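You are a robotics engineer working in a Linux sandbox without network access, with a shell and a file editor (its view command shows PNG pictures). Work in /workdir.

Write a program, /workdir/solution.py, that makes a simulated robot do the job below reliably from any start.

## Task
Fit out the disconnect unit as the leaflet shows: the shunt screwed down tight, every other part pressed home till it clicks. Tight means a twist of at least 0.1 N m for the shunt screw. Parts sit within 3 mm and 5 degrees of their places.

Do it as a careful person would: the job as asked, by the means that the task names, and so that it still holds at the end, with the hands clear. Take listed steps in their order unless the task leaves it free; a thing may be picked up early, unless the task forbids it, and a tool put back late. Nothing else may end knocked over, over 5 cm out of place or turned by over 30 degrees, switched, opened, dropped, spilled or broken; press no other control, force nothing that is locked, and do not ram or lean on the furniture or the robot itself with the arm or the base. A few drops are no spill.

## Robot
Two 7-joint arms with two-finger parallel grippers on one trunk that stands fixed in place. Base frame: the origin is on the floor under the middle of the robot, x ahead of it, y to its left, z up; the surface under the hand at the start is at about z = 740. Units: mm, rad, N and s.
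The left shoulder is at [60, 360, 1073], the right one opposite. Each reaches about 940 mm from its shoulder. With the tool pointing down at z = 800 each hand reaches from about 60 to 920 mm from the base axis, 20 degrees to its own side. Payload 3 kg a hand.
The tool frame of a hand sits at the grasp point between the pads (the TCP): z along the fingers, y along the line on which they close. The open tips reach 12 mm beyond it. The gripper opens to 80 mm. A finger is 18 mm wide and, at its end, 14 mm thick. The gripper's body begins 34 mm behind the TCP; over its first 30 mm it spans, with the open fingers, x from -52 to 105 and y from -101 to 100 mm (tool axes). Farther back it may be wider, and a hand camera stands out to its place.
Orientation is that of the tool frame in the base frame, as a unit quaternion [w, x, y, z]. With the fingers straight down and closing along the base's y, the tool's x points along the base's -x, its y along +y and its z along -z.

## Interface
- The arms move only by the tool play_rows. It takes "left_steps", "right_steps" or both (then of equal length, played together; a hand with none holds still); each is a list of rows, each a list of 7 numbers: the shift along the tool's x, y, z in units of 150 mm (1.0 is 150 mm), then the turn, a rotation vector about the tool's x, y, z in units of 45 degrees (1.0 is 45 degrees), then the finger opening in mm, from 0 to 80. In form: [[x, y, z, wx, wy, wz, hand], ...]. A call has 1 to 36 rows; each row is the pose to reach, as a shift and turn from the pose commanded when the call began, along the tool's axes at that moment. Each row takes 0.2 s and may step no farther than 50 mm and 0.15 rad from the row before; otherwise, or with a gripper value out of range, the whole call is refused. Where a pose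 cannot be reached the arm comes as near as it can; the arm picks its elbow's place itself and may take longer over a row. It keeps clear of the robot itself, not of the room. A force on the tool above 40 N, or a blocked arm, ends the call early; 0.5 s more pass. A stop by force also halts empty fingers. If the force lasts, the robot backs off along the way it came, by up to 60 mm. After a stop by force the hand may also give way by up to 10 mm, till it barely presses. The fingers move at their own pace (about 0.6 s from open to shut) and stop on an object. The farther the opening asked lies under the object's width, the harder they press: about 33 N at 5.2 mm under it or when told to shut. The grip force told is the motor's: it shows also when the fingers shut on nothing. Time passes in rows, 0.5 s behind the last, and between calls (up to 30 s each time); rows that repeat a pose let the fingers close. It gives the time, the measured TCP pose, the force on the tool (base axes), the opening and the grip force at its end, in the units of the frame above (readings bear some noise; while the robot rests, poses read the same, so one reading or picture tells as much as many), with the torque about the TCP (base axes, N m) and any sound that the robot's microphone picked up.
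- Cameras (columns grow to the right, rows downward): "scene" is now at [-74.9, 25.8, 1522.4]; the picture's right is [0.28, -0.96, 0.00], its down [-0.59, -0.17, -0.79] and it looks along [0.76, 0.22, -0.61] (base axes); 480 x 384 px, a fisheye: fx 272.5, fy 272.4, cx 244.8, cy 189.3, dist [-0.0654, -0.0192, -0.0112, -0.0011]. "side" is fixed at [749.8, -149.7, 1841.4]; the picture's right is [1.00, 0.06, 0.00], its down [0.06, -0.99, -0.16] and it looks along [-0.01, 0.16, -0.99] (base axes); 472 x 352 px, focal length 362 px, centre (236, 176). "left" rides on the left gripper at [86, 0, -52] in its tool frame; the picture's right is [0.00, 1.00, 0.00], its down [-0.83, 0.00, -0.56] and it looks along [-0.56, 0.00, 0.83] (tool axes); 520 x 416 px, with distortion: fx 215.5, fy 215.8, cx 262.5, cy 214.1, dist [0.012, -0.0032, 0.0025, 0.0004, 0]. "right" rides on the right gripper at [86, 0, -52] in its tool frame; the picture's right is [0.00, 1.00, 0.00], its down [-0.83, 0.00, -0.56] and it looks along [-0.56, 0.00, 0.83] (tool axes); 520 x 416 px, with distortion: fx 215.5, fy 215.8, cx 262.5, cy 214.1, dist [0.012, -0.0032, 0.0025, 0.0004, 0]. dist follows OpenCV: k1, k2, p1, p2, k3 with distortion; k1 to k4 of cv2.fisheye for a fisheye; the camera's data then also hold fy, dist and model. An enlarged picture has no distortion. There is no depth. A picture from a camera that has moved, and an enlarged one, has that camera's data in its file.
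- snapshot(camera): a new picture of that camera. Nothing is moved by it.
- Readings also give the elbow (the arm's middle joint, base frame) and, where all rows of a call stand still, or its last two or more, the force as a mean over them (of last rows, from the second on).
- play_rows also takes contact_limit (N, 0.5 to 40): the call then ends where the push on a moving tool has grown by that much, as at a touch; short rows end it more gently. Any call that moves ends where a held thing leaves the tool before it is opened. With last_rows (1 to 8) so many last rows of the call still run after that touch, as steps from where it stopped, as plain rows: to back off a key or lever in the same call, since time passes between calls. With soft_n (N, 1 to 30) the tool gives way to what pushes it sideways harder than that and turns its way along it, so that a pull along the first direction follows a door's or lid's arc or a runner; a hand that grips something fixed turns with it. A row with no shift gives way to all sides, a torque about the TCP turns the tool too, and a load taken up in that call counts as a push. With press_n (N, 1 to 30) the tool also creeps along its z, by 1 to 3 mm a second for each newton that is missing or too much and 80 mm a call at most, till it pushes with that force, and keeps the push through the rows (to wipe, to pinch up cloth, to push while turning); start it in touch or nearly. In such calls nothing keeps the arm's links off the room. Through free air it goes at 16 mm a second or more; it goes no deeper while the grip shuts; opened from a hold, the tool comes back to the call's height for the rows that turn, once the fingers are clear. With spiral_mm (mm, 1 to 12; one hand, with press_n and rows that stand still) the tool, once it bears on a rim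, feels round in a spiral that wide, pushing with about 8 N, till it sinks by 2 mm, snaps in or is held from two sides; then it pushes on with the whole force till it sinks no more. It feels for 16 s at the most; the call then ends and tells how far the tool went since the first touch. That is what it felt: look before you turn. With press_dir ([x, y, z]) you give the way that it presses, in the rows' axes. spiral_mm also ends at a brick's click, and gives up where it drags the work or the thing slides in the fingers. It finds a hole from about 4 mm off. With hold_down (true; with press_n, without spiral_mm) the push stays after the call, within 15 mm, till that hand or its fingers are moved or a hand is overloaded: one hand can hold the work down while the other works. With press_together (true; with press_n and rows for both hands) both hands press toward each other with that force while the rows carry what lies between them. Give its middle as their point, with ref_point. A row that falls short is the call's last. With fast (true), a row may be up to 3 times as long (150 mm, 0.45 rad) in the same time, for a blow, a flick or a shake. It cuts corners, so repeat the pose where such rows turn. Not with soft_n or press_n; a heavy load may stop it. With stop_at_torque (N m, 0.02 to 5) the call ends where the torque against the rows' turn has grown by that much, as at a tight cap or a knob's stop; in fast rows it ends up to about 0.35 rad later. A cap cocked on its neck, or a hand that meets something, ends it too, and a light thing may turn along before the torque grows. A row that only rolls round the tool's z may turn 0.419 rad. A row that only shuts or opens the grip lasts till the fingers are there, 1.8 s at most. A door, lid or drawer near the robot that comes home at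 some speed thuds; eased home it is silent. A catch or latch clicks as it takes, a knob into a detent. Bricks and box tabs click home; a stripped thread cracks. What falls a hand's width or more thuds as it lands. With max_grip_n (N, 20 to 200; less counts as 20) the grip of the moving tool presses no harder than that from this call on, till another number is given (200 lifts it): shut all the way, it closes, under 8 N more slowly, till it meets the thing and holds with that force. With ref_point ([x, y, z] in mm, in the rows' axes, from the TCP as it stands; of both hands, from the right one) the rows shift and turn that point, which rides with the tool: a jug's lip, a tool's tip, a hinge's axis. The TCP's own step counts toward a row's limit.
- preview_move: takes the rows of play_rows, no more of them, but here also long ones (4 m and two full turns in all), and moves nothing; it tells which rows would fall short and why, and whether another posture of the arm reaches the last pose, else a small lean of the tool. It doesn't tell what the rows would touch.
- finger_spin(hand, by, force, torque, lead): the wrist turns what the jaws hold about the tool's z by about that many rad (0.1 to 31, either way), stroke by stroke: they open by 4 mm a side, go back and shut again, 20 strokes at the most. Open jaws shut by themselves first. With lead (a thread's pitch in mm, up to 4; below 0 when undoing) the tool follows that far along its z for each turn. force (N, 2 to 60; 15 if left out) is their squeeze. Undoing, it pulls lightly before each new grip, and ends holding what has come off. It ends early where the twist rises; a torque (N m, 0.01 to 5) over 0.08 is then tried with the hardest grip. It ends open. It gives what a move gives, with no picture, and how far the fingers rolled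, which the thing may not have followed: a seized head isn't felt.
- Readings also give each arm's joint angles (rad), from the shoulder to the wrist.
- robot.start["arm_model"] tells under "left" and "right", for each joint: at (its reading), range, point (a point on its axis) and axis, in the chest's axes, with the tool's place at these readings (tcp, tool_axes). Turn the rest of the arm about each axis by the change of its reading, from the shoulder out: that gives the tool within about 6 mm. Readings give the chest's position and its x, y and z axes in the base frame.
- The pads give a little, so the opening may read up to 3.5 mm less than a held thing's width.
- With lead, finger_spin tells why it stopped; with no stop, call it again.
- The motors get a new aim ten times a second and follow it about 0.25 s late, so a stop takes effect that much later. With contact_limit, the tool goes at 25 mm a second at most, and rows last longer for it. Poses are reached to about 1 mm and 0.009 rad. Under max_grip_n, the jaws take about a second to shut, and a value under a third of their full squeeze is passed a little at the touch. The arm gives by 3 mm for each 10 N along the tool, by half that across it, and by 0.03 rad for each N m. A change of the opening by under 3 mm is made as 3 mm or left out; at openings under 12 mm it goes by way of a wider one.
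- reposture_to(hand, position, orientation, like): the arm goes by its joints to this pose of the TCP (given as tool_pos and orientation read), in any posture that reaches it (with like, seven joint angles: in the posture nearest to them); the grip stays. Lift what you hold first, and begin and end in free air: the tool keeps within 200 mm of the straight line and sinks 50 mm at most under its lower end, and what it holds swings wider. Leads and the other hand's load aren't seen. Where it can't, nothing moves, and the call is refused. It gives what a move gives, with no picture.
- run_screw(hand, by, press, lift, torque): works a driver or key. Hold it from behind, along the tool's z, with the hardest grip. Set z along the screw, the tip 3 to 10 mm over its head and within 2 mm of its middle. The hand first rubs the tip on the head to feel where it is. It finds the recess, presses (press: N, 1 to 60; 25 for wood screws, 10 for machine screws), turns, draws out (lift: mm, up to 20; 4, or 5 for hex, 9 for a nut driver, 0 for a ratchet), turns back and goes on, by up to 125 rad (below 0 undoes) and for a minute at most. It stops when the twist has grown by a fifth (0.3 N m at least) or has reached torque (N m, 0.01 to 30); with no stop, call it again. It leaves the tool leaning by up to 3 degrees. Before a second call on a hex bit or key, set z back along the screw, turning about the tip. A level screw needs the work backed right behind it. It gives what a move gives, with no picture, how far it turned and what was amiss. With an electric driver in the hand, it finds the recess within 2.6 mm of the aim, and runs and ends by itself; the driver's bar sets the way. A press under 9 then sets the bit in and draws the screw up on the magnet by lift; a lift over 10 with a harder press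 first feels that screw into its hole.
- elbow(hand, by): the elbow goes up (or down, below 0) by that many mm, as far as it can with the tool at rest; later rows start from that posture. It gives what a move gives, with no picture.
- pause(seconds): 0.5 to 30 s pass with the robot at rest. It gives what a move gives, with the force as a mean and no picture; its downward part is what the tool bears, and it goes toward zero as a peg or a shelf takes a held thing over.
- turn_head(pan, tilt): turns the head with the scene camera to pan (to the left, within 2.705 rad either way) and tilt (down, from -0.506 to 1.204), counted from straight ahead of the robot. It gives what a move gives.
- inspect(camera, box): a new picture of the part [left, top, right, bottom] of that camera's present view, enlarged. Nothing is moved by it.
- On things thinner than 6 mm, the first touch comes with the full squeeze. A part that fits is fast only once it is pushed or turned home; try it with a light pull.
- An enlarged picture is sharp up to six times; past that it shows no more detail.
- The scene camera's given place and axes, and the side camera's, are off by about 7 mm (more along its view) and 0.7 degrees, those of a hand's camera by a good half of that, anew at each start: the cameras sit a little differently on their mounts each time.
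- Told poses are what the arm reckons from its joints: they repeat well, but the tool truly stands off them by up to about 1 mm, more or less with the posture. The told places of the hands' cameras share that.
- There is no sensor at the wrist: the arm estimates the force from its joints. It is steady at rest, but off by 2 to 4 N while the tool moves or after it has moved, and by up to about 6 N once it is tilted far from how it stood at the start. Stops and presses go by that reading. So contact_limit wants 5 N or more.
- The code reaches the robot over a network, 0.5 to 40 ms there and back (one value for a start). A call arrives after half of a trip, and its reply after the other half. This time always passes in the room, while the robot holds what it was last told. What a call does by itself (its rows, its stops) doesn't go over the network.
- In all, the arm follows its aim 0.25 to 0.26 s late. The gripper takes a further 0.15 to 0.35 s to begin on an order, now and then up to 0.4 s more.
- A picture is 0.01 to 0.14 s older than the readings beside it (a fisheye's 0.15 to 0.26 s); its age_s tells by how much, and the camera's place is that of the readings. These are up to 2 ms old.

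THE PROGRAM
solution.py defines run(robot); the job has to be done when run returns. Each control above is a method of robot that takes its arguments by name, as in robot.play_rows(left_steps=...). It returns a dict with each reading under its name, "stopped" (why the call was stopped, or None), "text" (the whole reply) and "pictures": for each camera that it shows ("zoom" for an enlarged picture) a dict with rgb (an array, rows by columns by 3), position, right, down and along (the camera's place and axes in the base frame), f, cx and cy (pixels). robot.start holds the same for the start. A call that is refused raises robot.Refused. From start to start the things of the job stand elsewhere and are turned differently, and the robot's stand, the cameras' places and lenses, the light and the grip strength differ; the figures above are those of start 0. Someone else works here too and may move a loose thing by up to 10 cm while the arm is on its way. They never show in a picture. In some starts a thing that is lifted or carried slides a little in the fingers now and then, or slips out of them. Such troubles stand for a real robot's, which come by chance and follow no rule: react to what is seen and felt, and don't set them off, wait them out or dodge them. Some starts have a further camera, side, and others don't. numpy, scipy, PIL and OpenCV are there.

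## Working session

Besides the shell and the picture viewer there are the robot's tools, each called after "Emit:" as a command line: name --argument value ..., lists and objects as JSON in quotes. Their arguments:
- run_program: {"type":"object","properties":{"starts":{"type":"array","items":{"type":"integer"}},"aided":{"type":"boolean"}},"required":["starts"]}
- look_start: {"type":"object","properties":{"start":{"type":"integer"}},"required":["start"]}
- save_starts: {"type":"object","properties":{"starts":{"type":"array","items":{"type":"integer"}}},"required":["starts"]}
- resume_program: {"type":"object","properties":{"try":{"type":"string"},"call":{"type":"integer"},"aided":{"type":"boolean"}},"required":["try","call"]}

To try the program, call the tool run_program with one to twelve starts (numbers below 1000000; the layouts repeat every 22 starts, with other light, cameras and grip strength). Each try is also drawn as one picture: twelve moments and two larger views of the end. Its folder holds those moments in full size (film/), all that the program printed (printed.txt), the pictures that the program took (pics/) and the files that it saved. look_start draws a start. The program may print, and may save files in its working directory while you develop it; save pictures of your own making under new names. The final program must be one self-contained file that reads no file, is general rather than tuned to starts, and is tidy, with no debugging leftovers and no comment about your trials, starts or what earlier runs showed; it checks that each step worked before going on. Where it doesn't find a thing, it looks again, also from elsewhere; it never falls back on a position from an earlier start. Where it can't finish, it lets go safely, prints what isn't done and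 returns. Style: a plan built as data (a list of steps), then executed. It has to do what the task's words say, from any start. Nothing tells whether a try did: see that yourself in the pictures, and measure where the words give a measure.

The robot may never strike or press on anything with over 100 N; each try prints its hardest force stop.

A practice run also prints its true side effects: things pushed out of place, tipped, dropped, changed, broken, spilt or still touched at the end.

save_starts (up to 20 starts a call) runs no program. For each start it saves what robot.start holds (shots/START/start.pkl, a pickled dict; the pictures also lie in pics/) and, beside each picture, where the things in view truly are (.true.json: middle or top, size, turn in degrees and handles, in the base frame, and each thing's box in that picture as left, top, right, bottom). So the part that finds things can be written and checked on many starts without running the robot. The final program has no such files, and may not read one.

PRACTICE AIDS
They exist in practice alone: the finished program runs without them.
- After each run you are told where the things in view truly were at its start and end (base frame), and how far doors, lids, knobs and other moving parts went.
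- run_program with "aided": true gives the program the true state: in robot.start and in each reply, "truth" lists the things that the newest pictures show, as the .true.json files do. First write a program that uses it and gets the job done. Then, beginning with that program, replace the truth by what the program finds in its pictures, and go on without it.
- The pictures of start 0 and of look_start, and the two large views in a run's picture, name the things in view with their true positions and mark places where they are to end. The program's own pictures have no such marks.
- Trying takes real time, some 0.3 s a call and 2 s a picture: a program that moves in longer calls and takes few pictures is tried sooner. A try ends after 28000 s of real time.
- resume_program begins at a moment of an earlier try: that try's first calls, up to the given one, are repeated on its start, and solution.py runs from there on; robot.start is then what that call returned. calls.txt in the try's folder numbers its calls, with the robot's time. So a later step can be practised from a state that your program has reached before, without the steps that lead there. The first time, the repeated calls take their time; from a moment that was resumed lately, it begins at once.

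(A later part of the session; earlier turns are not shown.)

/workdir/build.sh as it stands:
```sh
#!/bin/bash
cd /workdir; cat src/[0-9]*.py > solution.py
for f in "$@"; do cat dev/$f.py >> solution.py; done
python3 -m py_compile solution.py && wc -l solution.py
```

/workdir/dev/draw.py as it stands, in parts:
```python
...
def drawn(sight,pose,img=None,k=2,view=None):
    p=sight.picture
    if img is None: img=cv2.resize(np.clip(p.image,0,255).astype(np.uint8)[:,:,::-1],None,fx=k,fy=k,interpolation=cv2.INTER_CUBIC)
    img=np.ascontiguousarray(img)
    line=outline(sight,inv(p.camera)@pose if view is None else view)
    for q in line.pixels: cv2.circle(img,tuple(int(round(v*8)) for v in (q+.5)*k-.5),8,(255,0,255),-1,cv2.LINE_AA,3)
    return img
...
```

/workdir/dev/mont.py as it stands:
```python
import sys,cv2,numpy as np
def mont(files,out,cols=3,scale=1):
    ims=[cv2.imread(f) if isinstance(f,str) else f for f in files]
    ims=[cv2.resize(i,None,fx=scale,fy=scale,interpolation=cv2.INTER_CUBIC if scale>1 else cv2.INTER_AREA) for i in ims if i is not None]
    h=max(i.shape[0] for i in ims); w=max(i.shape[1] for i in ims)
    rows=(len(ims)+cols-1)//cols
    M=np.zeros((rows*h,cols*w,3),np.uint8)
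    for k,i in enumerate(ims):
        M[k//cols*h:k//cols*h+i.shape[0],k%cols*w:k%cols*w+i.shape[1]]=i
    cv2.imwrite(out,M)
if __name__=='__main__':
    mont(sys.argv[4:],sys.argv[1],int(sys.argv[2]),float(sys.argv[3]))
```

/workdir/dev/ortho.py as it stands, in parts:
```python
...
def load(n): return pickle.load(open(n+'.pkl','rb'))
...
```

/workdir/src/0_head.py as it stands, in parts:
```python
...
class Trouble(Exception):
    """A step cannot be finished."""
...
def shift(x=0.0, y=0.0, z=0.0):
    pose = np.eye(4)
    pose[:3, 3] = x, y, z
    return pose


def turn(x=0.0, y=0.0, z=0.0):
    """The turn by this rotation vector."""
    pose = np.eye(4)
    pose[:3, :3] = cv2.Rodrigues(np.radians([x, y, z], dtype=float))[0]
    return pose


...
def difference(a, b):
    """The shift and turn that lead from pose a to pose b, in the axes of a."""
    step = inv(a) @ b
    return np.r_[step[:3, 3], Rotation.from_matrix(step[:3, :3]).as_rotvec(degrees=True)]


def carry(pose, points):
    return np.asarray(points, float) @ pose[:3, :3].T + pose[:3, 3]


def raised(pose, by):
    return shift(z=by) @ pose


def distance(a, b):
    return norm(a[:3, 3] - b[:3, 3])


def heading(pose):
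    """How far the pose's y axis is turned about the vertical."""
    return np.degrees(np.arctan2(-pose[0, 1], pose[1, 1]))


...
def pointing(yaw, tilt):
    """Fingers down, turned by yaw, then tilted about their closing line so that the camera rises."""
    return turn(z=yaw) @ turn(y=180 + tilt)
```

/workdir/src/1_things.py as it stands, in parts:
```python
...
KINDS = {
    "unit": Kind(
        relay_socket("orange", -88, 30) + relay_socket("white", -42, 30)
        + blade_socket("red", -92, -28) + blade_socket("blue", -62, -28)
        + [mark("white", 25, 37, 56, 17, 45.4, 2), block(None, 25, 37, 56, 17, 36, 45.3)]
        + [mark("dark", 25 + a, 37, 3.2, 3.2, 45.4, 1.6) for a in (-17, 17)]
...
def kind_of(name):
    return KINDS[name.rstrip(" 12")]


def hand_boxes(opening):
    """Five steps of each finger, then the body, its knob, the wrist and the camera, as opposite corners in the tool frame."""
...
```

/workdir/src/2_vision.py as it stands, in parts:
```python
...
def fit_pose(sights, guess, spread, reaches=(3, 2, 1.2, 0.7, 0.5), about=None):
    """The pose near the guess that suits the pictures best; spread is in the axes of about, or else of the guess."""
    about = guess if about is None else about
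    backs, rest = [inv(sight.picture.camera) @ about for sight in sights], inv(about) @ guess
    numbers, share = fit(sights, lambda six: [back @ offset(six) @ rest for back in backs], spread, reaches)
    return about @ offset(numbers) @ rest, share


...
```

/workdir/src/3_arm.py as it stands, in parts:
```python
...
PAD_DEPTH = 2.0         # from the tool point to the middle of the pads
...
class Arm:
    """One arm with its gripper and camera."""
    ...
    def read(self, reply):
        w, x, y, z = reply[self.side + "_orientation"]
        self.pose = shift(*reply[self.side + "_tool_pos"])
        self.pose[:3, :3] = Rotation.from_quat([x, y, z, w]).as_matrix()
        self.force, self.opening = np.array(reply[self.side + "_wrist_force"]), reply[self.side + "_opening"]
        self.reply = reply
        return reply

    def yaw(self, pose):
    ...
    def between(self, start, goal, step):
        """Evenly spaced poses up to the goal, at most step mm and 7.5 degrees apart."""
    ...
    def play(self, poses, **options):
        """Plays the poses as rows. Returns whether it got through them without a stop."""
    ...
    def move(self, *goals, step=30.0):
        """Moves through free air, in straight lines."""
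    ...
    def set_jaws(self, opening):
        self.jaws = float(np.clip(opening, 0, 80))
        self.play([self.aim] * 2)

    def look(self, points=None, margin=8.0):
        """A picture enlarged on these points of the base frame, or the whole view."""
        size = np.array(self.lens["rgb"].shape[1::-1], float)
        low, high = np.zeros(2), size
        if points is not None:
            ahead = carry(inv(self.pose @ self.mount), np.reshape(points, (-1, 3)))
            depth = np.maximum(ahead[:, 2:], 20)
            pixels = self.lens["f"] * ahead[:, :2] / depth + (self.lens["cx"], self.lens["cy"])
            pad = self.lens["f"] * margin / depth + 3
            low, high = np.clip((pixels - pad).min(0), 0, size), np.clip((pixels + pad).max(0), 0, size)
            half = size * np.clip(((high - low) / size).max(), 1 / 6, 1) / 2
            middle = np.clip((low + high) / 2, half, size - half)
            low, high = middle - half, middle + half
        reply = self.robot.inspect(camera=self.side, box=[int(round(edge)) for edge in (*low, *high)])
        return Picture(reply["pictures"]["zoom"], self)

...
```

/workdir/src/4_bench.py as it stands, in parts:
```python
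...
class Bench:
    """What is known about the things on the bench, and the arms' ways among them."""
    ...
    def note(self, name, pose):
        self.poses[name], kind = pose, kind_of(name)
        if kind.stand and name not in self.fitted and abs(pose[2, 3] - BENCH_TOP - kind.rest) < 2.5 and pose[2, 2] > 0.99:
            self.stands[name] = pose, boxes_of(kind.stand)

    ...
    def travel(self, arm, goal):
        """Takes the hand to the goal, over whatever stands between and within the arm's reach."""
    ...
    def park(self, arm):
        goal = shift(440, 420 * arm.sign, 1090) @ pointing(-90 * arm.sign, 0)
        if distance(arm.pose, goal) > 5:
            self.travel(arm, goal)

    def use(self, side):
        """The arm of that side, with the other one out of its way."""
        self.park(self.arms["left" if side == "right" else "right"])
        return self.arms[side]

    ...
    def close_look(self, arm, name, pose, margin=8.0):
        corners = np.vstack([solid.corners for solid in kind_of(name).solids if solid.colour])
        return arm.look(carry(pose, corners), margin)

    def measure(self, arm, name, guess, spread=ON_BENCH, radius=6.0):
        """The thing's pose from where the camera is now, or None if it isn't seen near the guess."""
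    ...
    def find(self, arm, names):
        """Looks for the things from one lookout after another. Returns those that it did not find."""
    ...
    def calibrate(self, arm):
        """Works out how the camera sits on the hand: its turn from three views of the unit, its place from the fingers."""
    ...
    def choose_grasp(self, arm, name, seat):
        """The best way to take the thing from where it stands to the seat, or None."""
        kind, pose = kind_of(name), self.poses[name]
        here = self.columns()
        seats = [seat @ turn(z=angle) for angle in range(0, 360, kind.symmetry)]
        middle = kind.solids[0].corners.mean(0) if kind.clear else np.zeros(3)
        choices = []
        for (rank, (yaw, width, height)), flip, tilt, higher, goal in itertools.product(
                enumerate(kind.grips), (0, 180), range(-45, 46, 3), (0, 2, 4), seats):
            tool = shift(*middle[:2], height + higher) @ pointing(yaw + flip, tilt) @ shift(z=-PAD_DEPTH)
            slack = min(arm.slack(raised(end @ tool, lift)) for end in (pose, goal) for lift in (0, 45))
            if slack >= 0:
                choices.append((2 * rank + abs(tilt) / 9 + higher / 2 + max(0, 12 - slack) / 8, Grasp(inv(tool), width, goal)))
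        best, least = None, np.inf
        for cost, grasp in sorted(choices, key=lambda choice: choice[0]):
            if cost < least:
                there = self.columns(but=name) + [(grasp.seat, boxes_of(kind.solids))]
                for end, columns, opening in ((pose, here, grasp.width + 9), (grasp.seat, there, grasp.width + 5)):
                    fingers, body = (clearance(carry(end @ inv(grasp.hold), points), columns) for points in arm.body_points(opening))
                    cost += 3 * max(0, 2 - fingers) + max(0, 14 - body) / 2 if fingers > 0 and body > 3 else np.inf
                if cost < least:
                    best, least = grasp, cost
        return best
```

```bash
cd /workdir
python3 - <<'EOF'
p='src/4_bench.py'; s=open(p).read()
s=s.replace("(grasp.seat, there, grasp.width + 5)","(grasp.seat, there, grasp.width + 4)").replace("if fingers > 0 and body > 3","if fingers > -0.5 and body > 3")
open(p,'w').write(s)
p='src/3_arm.py'; s=open(p).read()
s=s.replace('''        self.reply = reply
        return reply
''','''        self.reply = reply
        return reply
''')
s=s.replace('''    def look(self, points''','''    def feel_to(self, goal, force=7.0):
        """Moves slowly toward the goal till something is touched. Returns whether it got there."""
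        return self.play(self.between(self.aim, goal, 4), contact_limit=force)

    def press(self, force, seconds, **options):
        """Presses straight down. Returns whether a click was heard."""
        self.play([self.aim] * int(5 * seconds), press_n=force, press_dir=[float(part) for part in -self.aim[2, :3]], **options)
        self.aim = self.pose
        return "click" in self.reply["text"]

    def look(self, points''')
open(p,'w').write(s)
EOF
cat > src/5_steps.py <<'EOF'
# ---------------------------------------------------------------- picking and placing

HOVER = 45.0


def look_in_hand(bench, arm):
    """Sees how the held thing sits between the jaws now. Returns the picture."""
    tool = arm.pose
    sight = bench.sight(bench.close_look(arm, arm.held, tool @ arm.hold, 10), arm.held)
    tool = sight.picture.tool
    pose, share = fit_pose([sight], tool @ arm.hold, [2, 0.3, 2, 0.4, 4, 0.4], about=tool @ shift(z=PAD_DEPTH))
    log("in hand", arm.held, difference(inv(arm.hold), inv(pose) @ tool), round(share, 2), keep=(sight, pose))  # DEV
    arm.hold = inv(tool) @ pose


def pick(bench, arm, name, seat):
    """Takes the thing in a way that suits the seat, and lifts it. Returns the grasp."""
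    for _ in range(6):
        if name not in bench.poses and bench.find(arm, [name]):
            raise Trouble(f"the {name} is not to be found")
        pose, grasp = bench.poses[name], bench.choose_grasp(arm, name, seat)
        if grasp is None:
            return None
        arm.jaws = grasp.width + 9.0
        bench.travel(arm, raised(pose @ inv(grasp.hold), HOVER))
        seen = bench.measure(arm, name, pose)
        if seen is None:
            del bench.poses[name]
            continue
        bench.note(name, seen)
        log("seen", name, difference(pose, seen), "tool", six(seen @ inv(grasp.hold)))  # DEV
        if distance(pose, seen) > 4 or norm(difference(pose, seen)[3:]) > 5:
            continue
        tool = seen @ inv(grasp.hold)
        arm.move(raised(tool, 20))
        if not arm.feel_to(tool, 10):
            arm.move(raised(arm.aim, HOVER))
            continue
        arm.hold = inv(arm.pose) @ seen
        arm.set_jaws(0)
        arm.held = name
        del bench.poses[name]
        look_in_hand(bench, arm)  # DEV
        arm.move(raised(tool, 15), step=6)
        arm.move(raised(tool, HOVER))
        look_in_hand(bench, arm)
        return grasp
    raise Trouble(f"the {name} could not be picked up")


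def measure_unit(bench, arm):
    """The unit's pose as this arm reckons it in its present posture."""
    sight = bench.sight(arm.look(), "unit")
    pose, share = fit_pose([sight], bench.poses["unit"], [1.5, 1.5, 0.7, 0.05, 0.05, 0.3], (2, 1.2, 0.7, 0.5))
    log("unit", difference(bench.poses["unit"], pose), round(share, 2), keep=(sight, pose))  # DEV
    return pose


def bring(bench, arm, grasp):
    """Brings the held thing to just over its seat. Returns the seat as this arm reckons it."""
    foot = kind_of(arm.held).foot
    bench.travel(arm, raised(grasp.seat @ inv(arm.hold), foot + 25))
    look_in_hand(bench, arm)
    seat = measure_unit(bench, arm) @ inv(bench.poses["unit"]) @ grasp.seat
    arm.move(raised(seat @ inv(arm.hold), foot + 5))
    return seat


def let_go(bench, arm, grasp, pose):
    name, arm.held = arm.held, None
    arm.set_jaws(grasp.width + 4)
    bench.note(name, pose)
    arm.move(raised(arm.aim, 20), step=10)
    arm.move(raised(arm.aim, HOVER - 20))


EOF
cat > dev/h.py <<'EOF'


import pickle, time, os, re
np.set_printoptions(precision=2,suppress=True,linewidth=170)
class Spy:
    def __init__(s,r): s.r=r; s.start=r.start; s.Refused=r.Refused; s.n=0; s.t=0; s.verbose=False; s.last=None
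    def __getattr__(s,k):
        f=getattr(s.r,k)
        def g(**kw):
            r=f(**kw); s.n+=1; s.t=r.get('time_s',s.t); s.last=r
            if k not in('inspect','snapshot','preview_move'):
                side=kw.get('hand') or ('left' if 'left_steps' in kw else 'right')
                o={a:(np.round(b,2).tolist() if a=='press_dir' else b) for a,b in kw.items() if not a.endswith('_steps') and a!='hand'}
                extra=' / '.join(l for l in r['text'].split('\n') if l.strip() and not re.match(r'(left|right)_|time_s|chest|head pan',l))
                line=f"  [{s.n}] {s.t} {k} {side[0]} {o if o else ''} p{r[side+'_tool_pos']} F{r[side+'_wrist_force']} o{r[side+'_opening']} g{r[side+'_grip_force']} {extra}"
                open('trace.txt','a').write(line+'\n')
                if s.verbose and (o or r['stopped'] or 'sound' in r['text']): print(line)
            return r
        return g
SPY=None; KEPT=[0]
def log(*a,keep=None):
    t=' '.join(str(x) for x in a)
    if keep is not None:
        KEPT[0]+=1; n='k%03d'%KEPT[0]; t+=' '+n
        sight,pose=keep; cv2.imwrite(n+'.jpg',drawn(sight,pose,k=1.5))
        p=sight.picture
        pickle.dump(dict(image=np.clip(p.image+.5,0,255).astype(np.uint8),focal=p.focal,centre=p.centre,tool=p.tool,opening=p.opening,mount=p.arm.mount,side=p.arm.side,pose=pose,screens=sight.screens,what=t),open(n+'.pkl','wb'))
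    open('trace.txt','a').write(t+'\n')
    if SPY is None or SPY.verbose: print(t)
def save_state(bench,tag):
    st={k:v for k,v in bench.__dict__.items() if k not in('robot','arms')}
    st['arms']={s:{k:v for k,v in a.__dict__.items() if k not in('robot',)} for s,a in bench.arms.items()}
    st['n']=SPY.n
    pickle.dump(st,open('state_%s.pkl'%tag,'wb')); log('STATE',tag,'call',SPY.n,'t',SPY.t)
def load_state(robot,path):
    st=pickle.load(open(path,'rb')); b=Bench.__new__(Bench); SPY.n=st.pop('n'); arms=st.pop('arms'); b.__dict__.update(st); b.robot=robot; b.arms={}
    for s,d in arms.items():
        a=Arm.__new__(Arm); a.__dict__.update(d); a.robot=robot; b.arms[s]=a
    return b
def spy(robot,verbose=True):
    global SPY
    SPY=Spy(robot); SPY.verbose=verbose; return SPY
EOF
cat > dev/t1.py <<'EOF'
def run(robot):
    robot=spy(robot); b=Bench(robot)
    R=b.use('right')
    print('missing',b.find(R,['unit','block','driver','shunt','cartridge fuse','service plug','screw 1','screw 2']))
    b.calibrate(R)
    L=b.use('left')
    print('missing',b.find(L,['cover','resistor','white relay','orange relay','blue fuse','red fuse']))
    b.calibrate(L)
    for n,p in b.poses.items(): print(n,six(p)[[0,1,2,5]])
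    save_state(b,'ready')
    U=b.poses['unit']
    for name,seat in (('blue fuse',shift(-62,-28,47)),('white relay',shift(-42,30,48))):
        g=pick(b,L,name,U@seat)
        seat=bring(b,L,g)
        goal=seat@inv(L.hold); print('goal',goal[:3,3])
        L.feel_to(raised(goal,-2)); print('left to go',(L.pose-goal)[:3,3])
        for f in (12,28):
            L.press(f,3); print('left to go',(L.pose-goal)[:3,3])
        look_in_hand(b,L)
        let_go(b,L,g,seat); b.fitted.add(name)
        s=b.measure(L,name,seat,[1,1,3,1,1,1]); print('after',None if s is None else difference(seat,s))
EOF
./build.sh draw h t1
```

```text
940 solution.py
```

Emit:
run_program --starts '[2]' --aided true

```text
start 2: the program ran to its end; ended at 149 s after 141 calls; force stops 0; side effects: none; picture: runs/011_start2/film.png
truly, at the start (base frame, mm): copper shunt middle [886.0, -204.0, 750.0], turned -103.0 degrees; shunt screw middle [643.0, -297.0, 762.0], turned -74.0 degrees; shunt screw middle [651.0, -326.0, 762.0], turned -74.0 degrees; cartridge fuse middle [626.0, -237.0, 771.0], turned -74.0 degrees; precharge resistor middle [700.0, 171.0, 761.0], turned -74.0 degrees; precharge relay middle [650.0, 350.0, 765.0], turned -74.0 degrees; heater relay middle [663.0, 302.0, 765.0], turned -74.0 degrees; large blade fuse middle [676.0, 255.0, 763.0], turned -74.0 degrees; large blade fuse middle [685.0, 223.0, 763.0], turned -74.0 degrees; clear cover middle [832.0, 270.0, 776.0], turned -91.0 degrees; service plug middle [664.0, -370.0, 771.0], turned -74.0 degrees; fuse holder middle [643.0, -297.0, 755.0], turned -74.0 degrees; relay holder middle [676.0, 255.0, 749.0], turned -74.0 degrees; electric cross screwdriver middle [851.0, -426.0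, 899.0], turned -84.0 degrees; tool block middle [852.0, -425.0, 775.0], turned -84.0 degrees
truly, at the end (base frame, mm): copper shunt middle [886.0, -204.0, 750.0], turned -103.0 degrees; shunt screw middle [643.0, -297.0, 762.0], turned -74.0 degrees; shunt screw middle [651.0, -326.0, 762.0], turned -74.0 degrees; cartridge fuse middle [626.0, -237.0, 771.0], turned -74.0 degrees; precharge resistor middle [700.0, 171.0, 761.0], turned -74.0 degrees; precharge relay middle [650.0, 350.0, 765.0], turned -74.0 degrees; heater relay middle [800.0, -8.0, 796.0], turned -90.0 degrees; large blade fuse middle [676.0, 255.0, 763.0], turned -74.0 degrees; large blade fuse middle [742.0, 12.0, 793.0], turned -90.0 degrees; clear cover middle [832.0, 270.0, 776.0], turned -91.0 degrees; service plug middle [664.0, -370.0, 771.0], turned -74.0 degrees; leaflet middle [1081.0, -46.0, 873.0], turned -86.0 degrees; relay holder middle [676.0, 255.0, 749.0], turned -74.0 degrees; fuse holder middle [643.0, -297.0, 755.0], turned -74.0 degrees; electric cross screwdriver middle [851.0, -426.0, 899.0], turned -84.0 degrees; tool block middle [852.0, -425.0, 775.0], turned -84.0 degrees
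truly, parts that move: way bar (green end pushed in: it drives in; red: o slides from -5 (shut) to 5 (open) mm: 5 at the start, 5 to 5 on the way, 5 at the end; electric cross screwdriver shaft turns from 0 (shut) to 360 (open) degrees: -0 at the start, -0 to -0 on the way, -0 at the end
0.01  0.17 -0.08 -0.43 -0.  ] 0.79 k003
unit [-0.05 -0.62  0.23  0.    0.02  0.04] 0.93 k004
goal [737.73  12.45 801.41]
  [111] 108.5 play_rows l {'contact_limit': 7.0} p[738.0, 12.6, 813.6] F[-0.3, 1.0, 1.5] o8.2 g29.1 left joints allow a turn about the tool's z of: [1.222, -5.061] / stopped in row 4 (left hand): the force on the tool changed by as much as was asked; the commanded pose now lies on the row's line, as far along as the tool got
left to go [ 0.27  0.15 12.19]
  [112] 112.0 play_rows l {'press_n': 12, 'press_dir': [0.01, -0.0, 1.0]} p[739.9, 12.4, 808.7] F[-0.8, -0.8, 12.6] o8.2 g29.0 left joints allow a turn about the tool's z of: [1.222, -5.061]
left to go [ 2.17 -0.05  7.29]
  [113] 115.5 play_rows l {'press_n': 28, 'press_dir': [-0.0, -0.0, 1.0]} p[740.3, 12.2, 803.3] F[-6.5, 3.0, 28.1] o8.2 g29.2 left joints allow a turn about the tool's z of: [1.222, -5.061] / heard: snap
left to go [ 2.57 -0.25  1.89]
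in hand blue fuse [-0.69  0.01  0.3  -0.09  0.44  0.01] 0.64 k005
after None
seen white relay [-1.59  0.88 -0.17 -0.    0.    0.47] tool [ 661.07  301.55  777.73   -0.   -162.   -164.19]
  [123] 126.5 play_rows l {'contact_limit': 10} p[662.0, 301.6, 777.7] F[0.3, -0.7, 1.1] o37.4 g0.0 left joints allow a turn about the tool's z of: [1.745, -5.585]
in hand white relay [-2.28 -0.29  0.5   0.04  0.65 -0.18] 0.85 k006
in hand white relay [-0.27 -0.01  0.15  0.03  0.45 -0.06] 0.79 k007
in hand white relay [-0.01  0.02 -0.05  0.04  0.14 -0.05] 0.81 k008
unit [ 0.43 -0.92  0.07  0.    0.01  0.05] 0.95 k009
goal [796.45  -7.89 806.51]
  [133] 136.5 play_rows l {'contact_limit': 7.0} p[797.7, -7.6, 814.6] F[0.5, -1.7, 0.5] o27.7 g28.9 left joints allow a turn about the tool's z of: [1.396, -4.887] / stopped in row 5 (left hand): the force on the tool changed by as much as was asked; the commanded pose now lies on the row's line, as far along as the tool got
left to go [1.25 0.29 8.09]
  [134] 140.0 play_rows l {'press_n': 12, 'press_dir': [-0.34, 0.0, 0.94]} p[797.5, -7.9, 814.0] F[-1.5, 1.9, 11.1] o27.7 g29.2 left joints allow a turn about the tool's z of: [1.396, -4.887]
left to go [ 1.05 -0.01  7.49]
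  [135] 143.5 play_rows l {'press_n': 28, 'press_dir': [-0.34, 0.0, 0.94]} p[799.0, -7.9, 808.0] F[-4.7, 6.4, 27.4] o27.7 g28.9 left joints allow a turn about the tool's z of: [1.396, -4.887] / heard: snap
left to go [ 2.55 -0.01  1.49]
in hand white relay [ 0.52 -0.01  0.42 -0.1   0.37  0.08] 0.99 k010
after [-0.29 -0.41 -0.23 -0.15  0.09  0.04]
```

```bash
cd /workdir; sed -i "s/head pan',l))/head pan|\\\\w+ joints allow',l))/" dev/h.py; sed -i 's/ \/ the commanded//' dev/h.py; head -24 runs/011_start2/printed.txt | cut -c1-200; cd runs/011_start2; python3 ../../dev/mont.py ../../view/m1.png 4 0.5 k001.jpg k003.jpg k004.jpg k005.jpg k006.jpg k008.jpg k009.jpg k010.jpg; sed -n 108,116p calls.txt | cut -c1-150
```

```text
missing ['driver']
calibrated right [ 0.52  1.82  3.46  0.1  -0.08  0.22  0.06 -0.19 -0.33  0.02  0.01 -0.27] 0.9837796493693187 [ 0.61  0.98 -0.21 -0.    0.    0.01] 0.7632523763467177
missing []
calibrated left [-0.34 -1.09 -7.91  0.11 -0.11 -0.3  -0.75  0.32  0.23  0.01  0.01  0.03] 0.9717171717171718 [-0.13  1.07 -0.07 -0.    0.    0.01] 0.736258494623239
unit [769.5  -49.59 739.91 -89.87]
block [ 854.24 -425.18  740.     96.73]
shunt [ 888.31 -202.51  740.     77.95]
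cartridge fuse [ 626.46 -238.27  771.    106.4 ]
service plug [ 665.08 -371.25  766.8   106.4 ]
screw 1 [ 643.31 -298.93  766.     -0.13]
screw 2 [ 651.96 -328.11  766.     -0.01]
cover [830.12 269.14 740.   -91.39]
resistor [696.8 171.5 758.  105.5]
white relay [661.23 299.96 758.   -74.66]
orange relay [647.91 347.91 758.   -74.83]
blue fuse [682.94 221.93 758.   105.65]
red fuse [673.81 253.87 758.   105.96]
STATE ready call 96 t 91.5
seen blue fuse [ 0.28 -0.52  0.2   0.   -0.    0.26] tool [ 683.36  222.34  773.2    -0.    180.   -164.09]
  [101] 100.6 play_rows l {'contact_limit': 10} p[683.3, 222.6, 773.7] F[0.4, -1.7, 2.3] o17.9 g0.0 left joints allow a turn about the tool's z of: [1.571, -5.236]
in hand blue fuse [-2.45  0.16  0.8  -0.16  0.2   0.08] 0.97 k001
in hand blue fuse [-0.28  0.    0.29 -0.1  -0.35  0.02] 0.84 k002
in hand blue fuse [-0.2  -0.01  0.17 -0.08 -0.43 -0.  ] 0.79 k003
unit [-0.05 -0.62  0.23  0.    0.02  0.04] 0.93 k004
108 106.4 s inspect
109 106.5 s inspect
110 107.3 s play_rows
111 108.5 s play_rows
112 112.0 s play_rows
113 115.5 s play_rows
114 115.6 s inspect
115 117.8 s play_rows
116 118.9 s play_rows
```

View /workdir/view/m1.png

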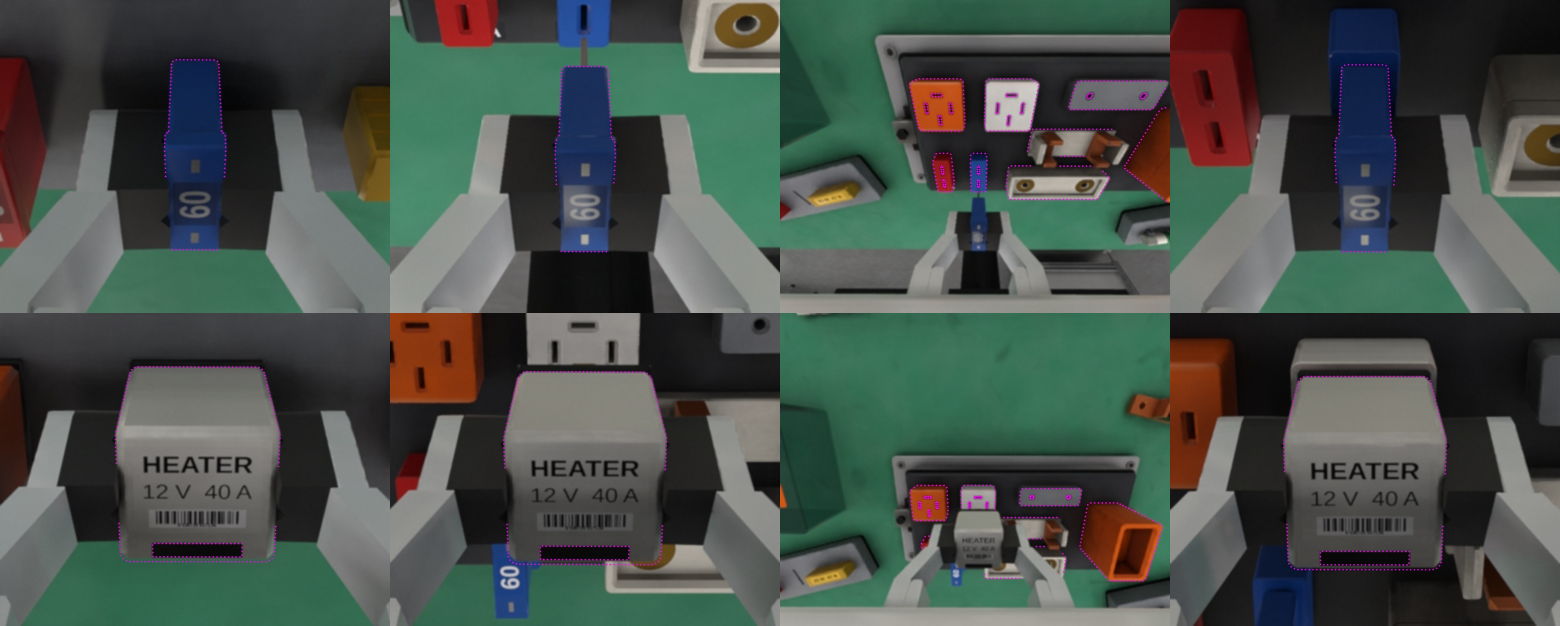

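```bash
cd /workdir; ls runs/011_start2/pics | head -40 | tr '\n' ' '; cd runs/011_start2/pics; python3 ../../../dev/mont.py ../../../view/m1.png 4 0.7 $(ls *.png | sed -n '14,25p')
```

```text
000_left.json 000_left.png 000_right.json 000_right.png 000_scene.json 000_scene.png 000_side.json 000_side.png 005_zoom.json 005_zoom.png 006_zoom.json 006_zoom.png 008_zoom.json 008_zoom.png 009_zoom.json 009_zoom.png 010_zoom.json 010_zoom.png 011_zoom.json 011_zoom.png 012_zoom.json 012_zoom.png 013_zoom.json 013_zoom.png 014_zoom.json 014_zoom.png 015_zoom.json 015_zoom.png 016_zoom.json 016_zoom.png 017_zoom.json 017_zoom.png 018_zoom.json 018_zoom.png 019_zoom.json 019_zoom.png 020_zoom.json 020_zoom.png 022_zoom.json 022_zoom.png 
```

View /workdir/view/m1.png

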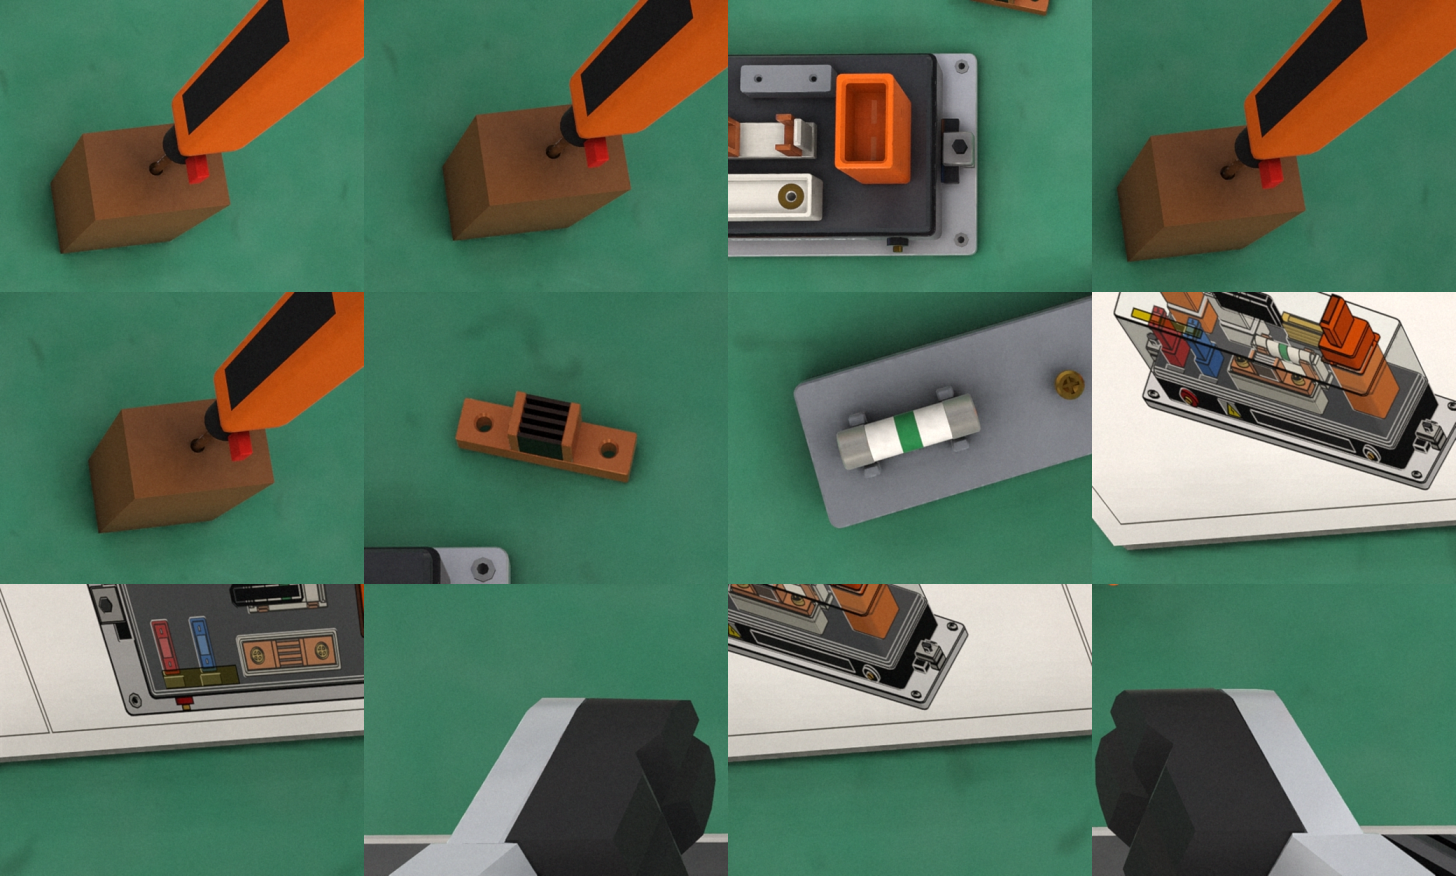

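```bash
cd /workdir; sed -i 's/return "click" in self.reply\["text"\]/return "snap" in self.reply["text"] or "click" in self.reply["text"]/' src/3_arm.py
cat > src/6_driver.py <<'EOF'
# ---------------------------------------------------------------- the driver

# Where the driver's tip is while it passes from hand to hand.
MEETING = shift(560, -120, BENCH_TOP + 85)


def hand_over(bench, giver, taker, hold):
    """The taker grips the driver so that it has this pose in its tool frame; the giver lets go and draws back."""
    taker.jaws, guess = 72.0, giver.pose @ giver.hold
    taker.move(guess @ inv(hold) @ shift(z=-45))
    sight = bench.sight(bench.close_look(taker, "driver", guess), "driver")
    sight.screens.append((giver.pose, hand_boxes(giver.opening)))
    seen, share = fit_pose([sight], guess, [2, 2, 2, 1, 1, 1], (5, 3, 2, 1.2, 0.7), about=giver.pose)
    log("meeting", taker.side, difference(guess, seen), round(share, 2), keep=(sight, seen))  # DEV
    taker.move(seen @ inv(hold), step=12)
    taker.set_jaws(0)
    taker.held, taker.hold = "driver", inv(taker.pose) @ seen
    giver.held = None
    giver.set_jaws(72)
    giver.move(giver.aim @ shift(z=-45), step=15)


def regrip_driver(bench, hold):
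    """The right hand gets a new grip on the driver while the left one holds it from the side."""
    right, left = bench.arms["right"], bench.arms["left"]
    bench.travel(right, right_at_meeting(right.hold))
    beside = MEETING @ shift(z=135) @ pointing(-90, -90) @ shift(z=-PAD_DEPTH)
    left.jaws = 72.0
    bench.travel(left, shift(y=250) @ beside)
    hand_over(bench, right, left, inv(beside) @ right.pose @ right.hold)
    hand_over(bench, left, right, hold)
    left.move(shift(y=250) @ beside)
    bench.park(left)


def right_at_meeting(hold):
    tool = MEETING @ inv(hold)
    return MEETING @ turn(z=90 * round((180 - heading(tool)) / 90)) @ inv(hold)


EOF
cat > dev/t1.py <<'EOF'
def snap(arm,name,points=None,margin=10):
    p=arm.look(points,margin); cv2.imwrite(name+'.png',np.clip(p.image,0,255).astype(np.uint8)[:,:,::-1])
    pickle.dump(dict(image=np.clip(p.image+.5,0,255).astype(np.uint8),focal=p.focal,centre=p.centre,tool=p.tool,opening=p.opening,mount=arm.mount,side=arm.side,pose=p.tool@arm.hold if arm.held else None),open(name+'.pkl','wb'))
def run(robot):
    robot=spy(robot); b=load_state(robot,'/workdir/runs/011_start2/state_ready.pkl')
    b.note('driver',raised(b.poses['block'],6))
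    R=b.use('right'); U=b.poses['unit']
    g=pick(b,R,'shunt',U@shift(5,-37,47.8))
    seat=bring(b,R,g)
    goal=seat@inv(R.hold)
    R.feel_to(raised(goal,-2)); print('left to go',(R.pose-goal)[:3,3])
    R.press(10,1); print('left to go',(R.pose-goal)[:3,3])
    let_go(b,R,g,seat); b.fitted.add('shunt')
    s=b.measure(R,'shunt',seat,[1,1,2,1,1,1]); print('after',None if s is None else difference(seat,s))
    snap(R,'shunt',carry(seat,[[-40,-13,0],[40,13,20]]))
    save_state(b,'shunt')
    KINDS['driver'].foot=0
    global HOVER
    HOVER=45
    name='driver'; pose=b.poses[name]
    g=b.choose_grasp(R,name,MEETING); R.jaws=66.
    b.travel(R,raised(pose@inv(g.hold),45))
    sight=b.sight(R.look(),name)
    seen,share=fit_pose([sight],pose,[4,4,.3,1,1,4],(6,4,3,2,1,.6),about=pose); log('driver',difference(pose,seen),share,six(seen@inv(g.hold)),keep=(sight,seen))
    tool=seen@inv(g.hold); R.move(raised(tool,25)); R.feel_to(tool,10)
    R.hold=inv(R.pose)@seen; R.set_jaws(0); R.held=name; del b.poses[name]
    look_in_hand(b,R)
    R.move(raised(tool,85),step=10)
    look_in_hand(b,R)
    save_state(b,'lifted')
    yaw=heading(inv(g.hold))
    regrip_driver(b,inv(shift(z=198)@pointing(yaw,0)@shift(z=-PAD_DEPTH)))
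    look_in_hand(b,R)
    snap(R,'tip0',carry(R.pose@R.hold,[[0,0,0],[0,0,40]]))
    save_state(b,'inline')
    scr=b.poses['screw 1']
    b.travel(R,shift(*scr[:2,3],scr[2,3]+4+10)@turn(z=heading(R.pose@R.hold))@inv(R.hold))
    snap(R,'tip1',carry(R.pose@R.hold,[[0,0,-15],[0,0,30]]))
    snap(R,'tip2')
    save_state(b,'overscrew')
EOF
./build.sh draw h t1
```

```text
999 solution.py
```

Emit:
resume_program --try "runs/011_start2" --call 96 --aided true

```text
start 2: the program ran to its end; ended at 164 s after 55 calls; force stops 0; side effects: du driver power is still touched; picture: runs/012_start2/film.png
truly, at the start (base frame, mm): copper shunt middle [886.0, -204.0, 750.0], turned -103.0 degrees; shunt screw middle [643.0, -297.0, 762.0], turned -74.0 degrees; shunt screw middle [651.0, -326.0, 762.0], turned -74.0 degrees; cartridge fuse middle [626.0, -237.0, 771.0], turned -74.0 degrees; precharge resistor middle [700.0, 171.0, 761.0], turned -74.0 degrees; precharge relay middle [650.0, 350.0, 765.0], turned -74.0 degrees; heater relay middle [663.0, 302.0, 765.0], turned -74.0 degrees; large blade fuse middle [676.0, 255.0, 763.0], turned -74.0 degrees; large blade fuse middle [685.0, 223.0, 763.0], turned -74.0 degrees; clear cover middle [832.0, 270.0, 776.0], turned -91.0 degrees; service plug middle [664.0, -370.0, 771.0], turned -74.0 degrees; fuse holder middle [643.0, -297.0, 755.0], turned -74.0 degrees; relay holder middle [676.0, 255.0, 749.0], turned -74.0 degrees; electric cross screwdriver middle [851.0, -426.0, 899.0], turned -84.0 degrees; tool block middle [852.0, -425.0, 775.0], turned -84.0 degrees
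truly, at the end (base frame, mm): copper shunt middle [733.0, -55.0, 798.0], turned -90.0 degrees; shunt screw middle [643.0, -297.0, 762.0], turned -74.0 degrees; shunt screw middle [651.0, -326.0, 762.0], turned -74.0 degrees; cartridge fuse middle [626.0, -237.0, 771.0], turned -74.0 degrees; precharge resistor middle [700.0, 171.0, 761.0], turned -74.0 degrees; precharge relay middle [650.0, 350.0, 765.0], turned -74.0 degrees; heater relay middle [663.0, 302.0, 765.0], turned -74.0 degrees; large blade fuse middle [676.0, 255.0, 763.0], turned -74.0 degrees; large blade fuse middle [685.0, 223.0, 763.0], turned -74.0 degrees; clear cover middle [832.0, 270.0, 776.0], turned -91.0 degrees; service plug middle [664.0, -370.0, 771.0], turned -74.0 degrees; electric cross screwdriver middle [643.0, -300.0, 934.0], turned -90.0 degrees; way bar (green end pushed in: it drives in; red: o middle [638.0, -300.0, 883.0], slid to 5.0 (shut -5.0, open 5.0); electric cross screwdriver shaft middle [644.0, -300.0, 830.0], turned to 0.0 degrees (shut 0.0, open 360.0); fuse holder middle [643.0, -297.0, 755.0], turned -74.0 degrees; tool block middle [852.0, -425.0, 775.0], turned -84.0 degrees
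truly, parts that move: way bar (green end pushed in: it drives in; red: o slides from -5 (shut) to 5 (open) mm: 5 at the start, 5 to 5 on the way, 5 at the end; electric cross screwdriver shaft turns from 0 (shut) to 360 (open) degrees: 0 at the start, 0 to 0 on the way, 0 at the end
seen shunt [-2.89  4.04 -0.23  0.    0.   -0.45] tool [ 882.96 -204.32  762.6     0.   -156.    167.5 ]
seen shunt [ 0.73 -0.06  0.1   0.    0.    0.08] tool [ 883.19 -203.62  762.7     0.   -156.01  167.58]
  [103] 106.2 play_rows r {'contact_limit': 10} p[883.2, -203.7, 762.4] F[0.1, -1.8, 0.7] o35.9 g0.0 
in hand shunt [-2.36 -0.09 -0.51 -0.08  1.22  0.13] 1.0 k001
in hand shunt [-0.12  0.01  0.01  0.    0.37 -0.01] 1.0 k002
in hand shunt [-0.04 -0.02 -0.02  0.01  0.18  0.03] 0.99 k003
unit [ 1.32 -1.2   0.28 -0.   -0.   -0.  ] 0.99 k004
  [113] 115.3 play_rows r {'contact_limit': 7.0} p[728.7, -55.8, 812.3] F[0.0, -0.9, 0.7] o25.4 g29.0 stopped in row 2 (right hand): the force on the tool changed by as much as was asked; the commanded pose now lies on the row's line, as far along as the tool got
left to go [0.72 0.2  2.36]
  [114] 116.8 play_rows r {'press_n': 10, 'press_dir': [-0.43, 0.0, 0.9]} p[729.0, -55.5, 810.0] F[-0.2, -1.8, 7.2] o25.4 g29.4 
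left to go [1.02 0.5  0.06]
after [-0.88  0.7  -0.35  0.34  0.1   0.03]
STATE shunt call 120 t 120.9
driver [-0.5   4.17 -0.1  -0.23 -0.   -0.83] 0.911403985878354 [ 849.04 -426.3   950.87   -0.   -170.77 -174.1 ] k005
  [125] 129.3 play_rows r {'contact_limit': 10} p[849.0, -426.6, 950.0] F[0.2, -0.2, 1.0] o65.5 g0.0 
in hand driver [-1.1  -0.03 -0.71 -0.2  -0.08 -0.06] 0.87 k006
in hand driver [-0.03 -0.06 -0.03 -0.07 -0.   -0.02] 0.89 k007
STATE lifted call 129 t 133.7
meeting left [ 1.46  0.04  1.53 -0.1  -0.5   0.29] 0.93 k008
meeting right [-2.04  4.08 -1.99  0.45  0.59 -0.25] 0.84 k009
in hand driver [-2.33 -0.22  0.24 -0.25  0.21  0.02] 0.98 k010
STATE inline call 148 t 161.2
STATE overscrew call 151 t 164.2
```

```bash
cd /workdir/runs/012_start2; python3 - <<'EOF'
import sys; sys.path.insert(0,'/workdir/dev')
from mont import mont; import cv2
f=['k003.jpg','shunt.png','k005.jpg','k007.jpg','k008.jpg','k009.jpg','k010.jpg','tip0.png','tip1.png','tip2.png']
mont([cv2.resize(cv2.imread(x),(400,320),interpolation=cv2.INTER_AREA) for x in f],'/workdir/view/m1.png',4)
EOF
sed -n '/STATE lifted/,$p' trace.txt | cut -c1-130
```

```text
STATE lifted call 129 t 133.7
  [130] 137.6 play_rows r  p[558.8, -119.5, 1028.6] F[0.1, -1.0, -2.6] o42.1 g28.5 
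  [131] 140.7 play_rows l  p[560.4, 132.5, 959.6] F[4.2, -1.8, 1.8] o71.8 g0.1 
  [132] 142.8 play_rows l  p[560.2, -72.5, 959.3] F[4.6, -0.9, 1.8] o71.8 g0.1 
meeting left [ 1.46  0.04  1.53 -0.1  -0.5   0.29] 0.93 k008
  [134] 144.2 play_rows l  p[559.7, -117.1, 961.1] F[4.3, 0.7, 1.5] o71.8 g0.1 
  [135] 146.0 play_rows l  p[560.5, -117.1, 960.7] F[2.9, -1.8, 2.0] o42.1 g28.8 
  [136] 147.5 play_rows r  p[558.7, -119.5, 1028.3] F[-1.3, -0.8, -1.5] o72.2 g0.0 
  [137] 148.6 play_rows r  p[552.3, -119.7, 1072.8] F[0.4, -0.1, -0.5] o72.2 g0.0 
  [138] 149.6 play_rows r  p[560.8, -118.7, 1069.3] F[-0.2, 0.5, -0.9] o72.2 g0.0 
  [139] 150.3 play_rows r  p[560.0, -119.9, 1070.4] F[-0.7, -0.4, 1.0] o72.2 g0.0 
meeting right [-2.04  4.08 -1.99  0.45  0.59 -0.25] 0.84 k009
  [141] 151.7 play_rows r  p[557.4, -119.9, 1024.0] F[-0.7, -0.7, 2.5] o71.8 g0.1 
  [142] 153.5 play_rows r  p[557.2, -119.9, 1023.1] F[-0.6, 0.5, -0.6] o42.1 g28.7 
  [143] 154.8 play_rows l  p[559.7, -117.5, 960.9] F[4.7, -1.3, 1.2] o72.2 g0.1 
  [144] 156.1 play_rows l  p[559.3, -72.8, 961.7] F[4.2, -4.3, 1.4] o72.2 g0.1 
  [145] 158.0 play_rows l  p[560.4, 132.1, 960.1] F[4.0, -2.9, 1.8] o72.2 g0.1 
  [146] 161.2 play_rows l  p[440.6, 420.3, 1090.1] F[-0.4, -2.9, -1.5] o72.2 g0.1 
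in hand driver [-2.33 -0.22  0.24 -0.25  0.21  0.02] 0.98 k010
STATE inline call 148 t 161.2
  [149] 164.2 play_rows r  p[640.0, -299.1, 980.2] F[-0.6, 0.0, 0.0] o42.1 g29.2 
STATE overscrew call 151 t 164.2
```

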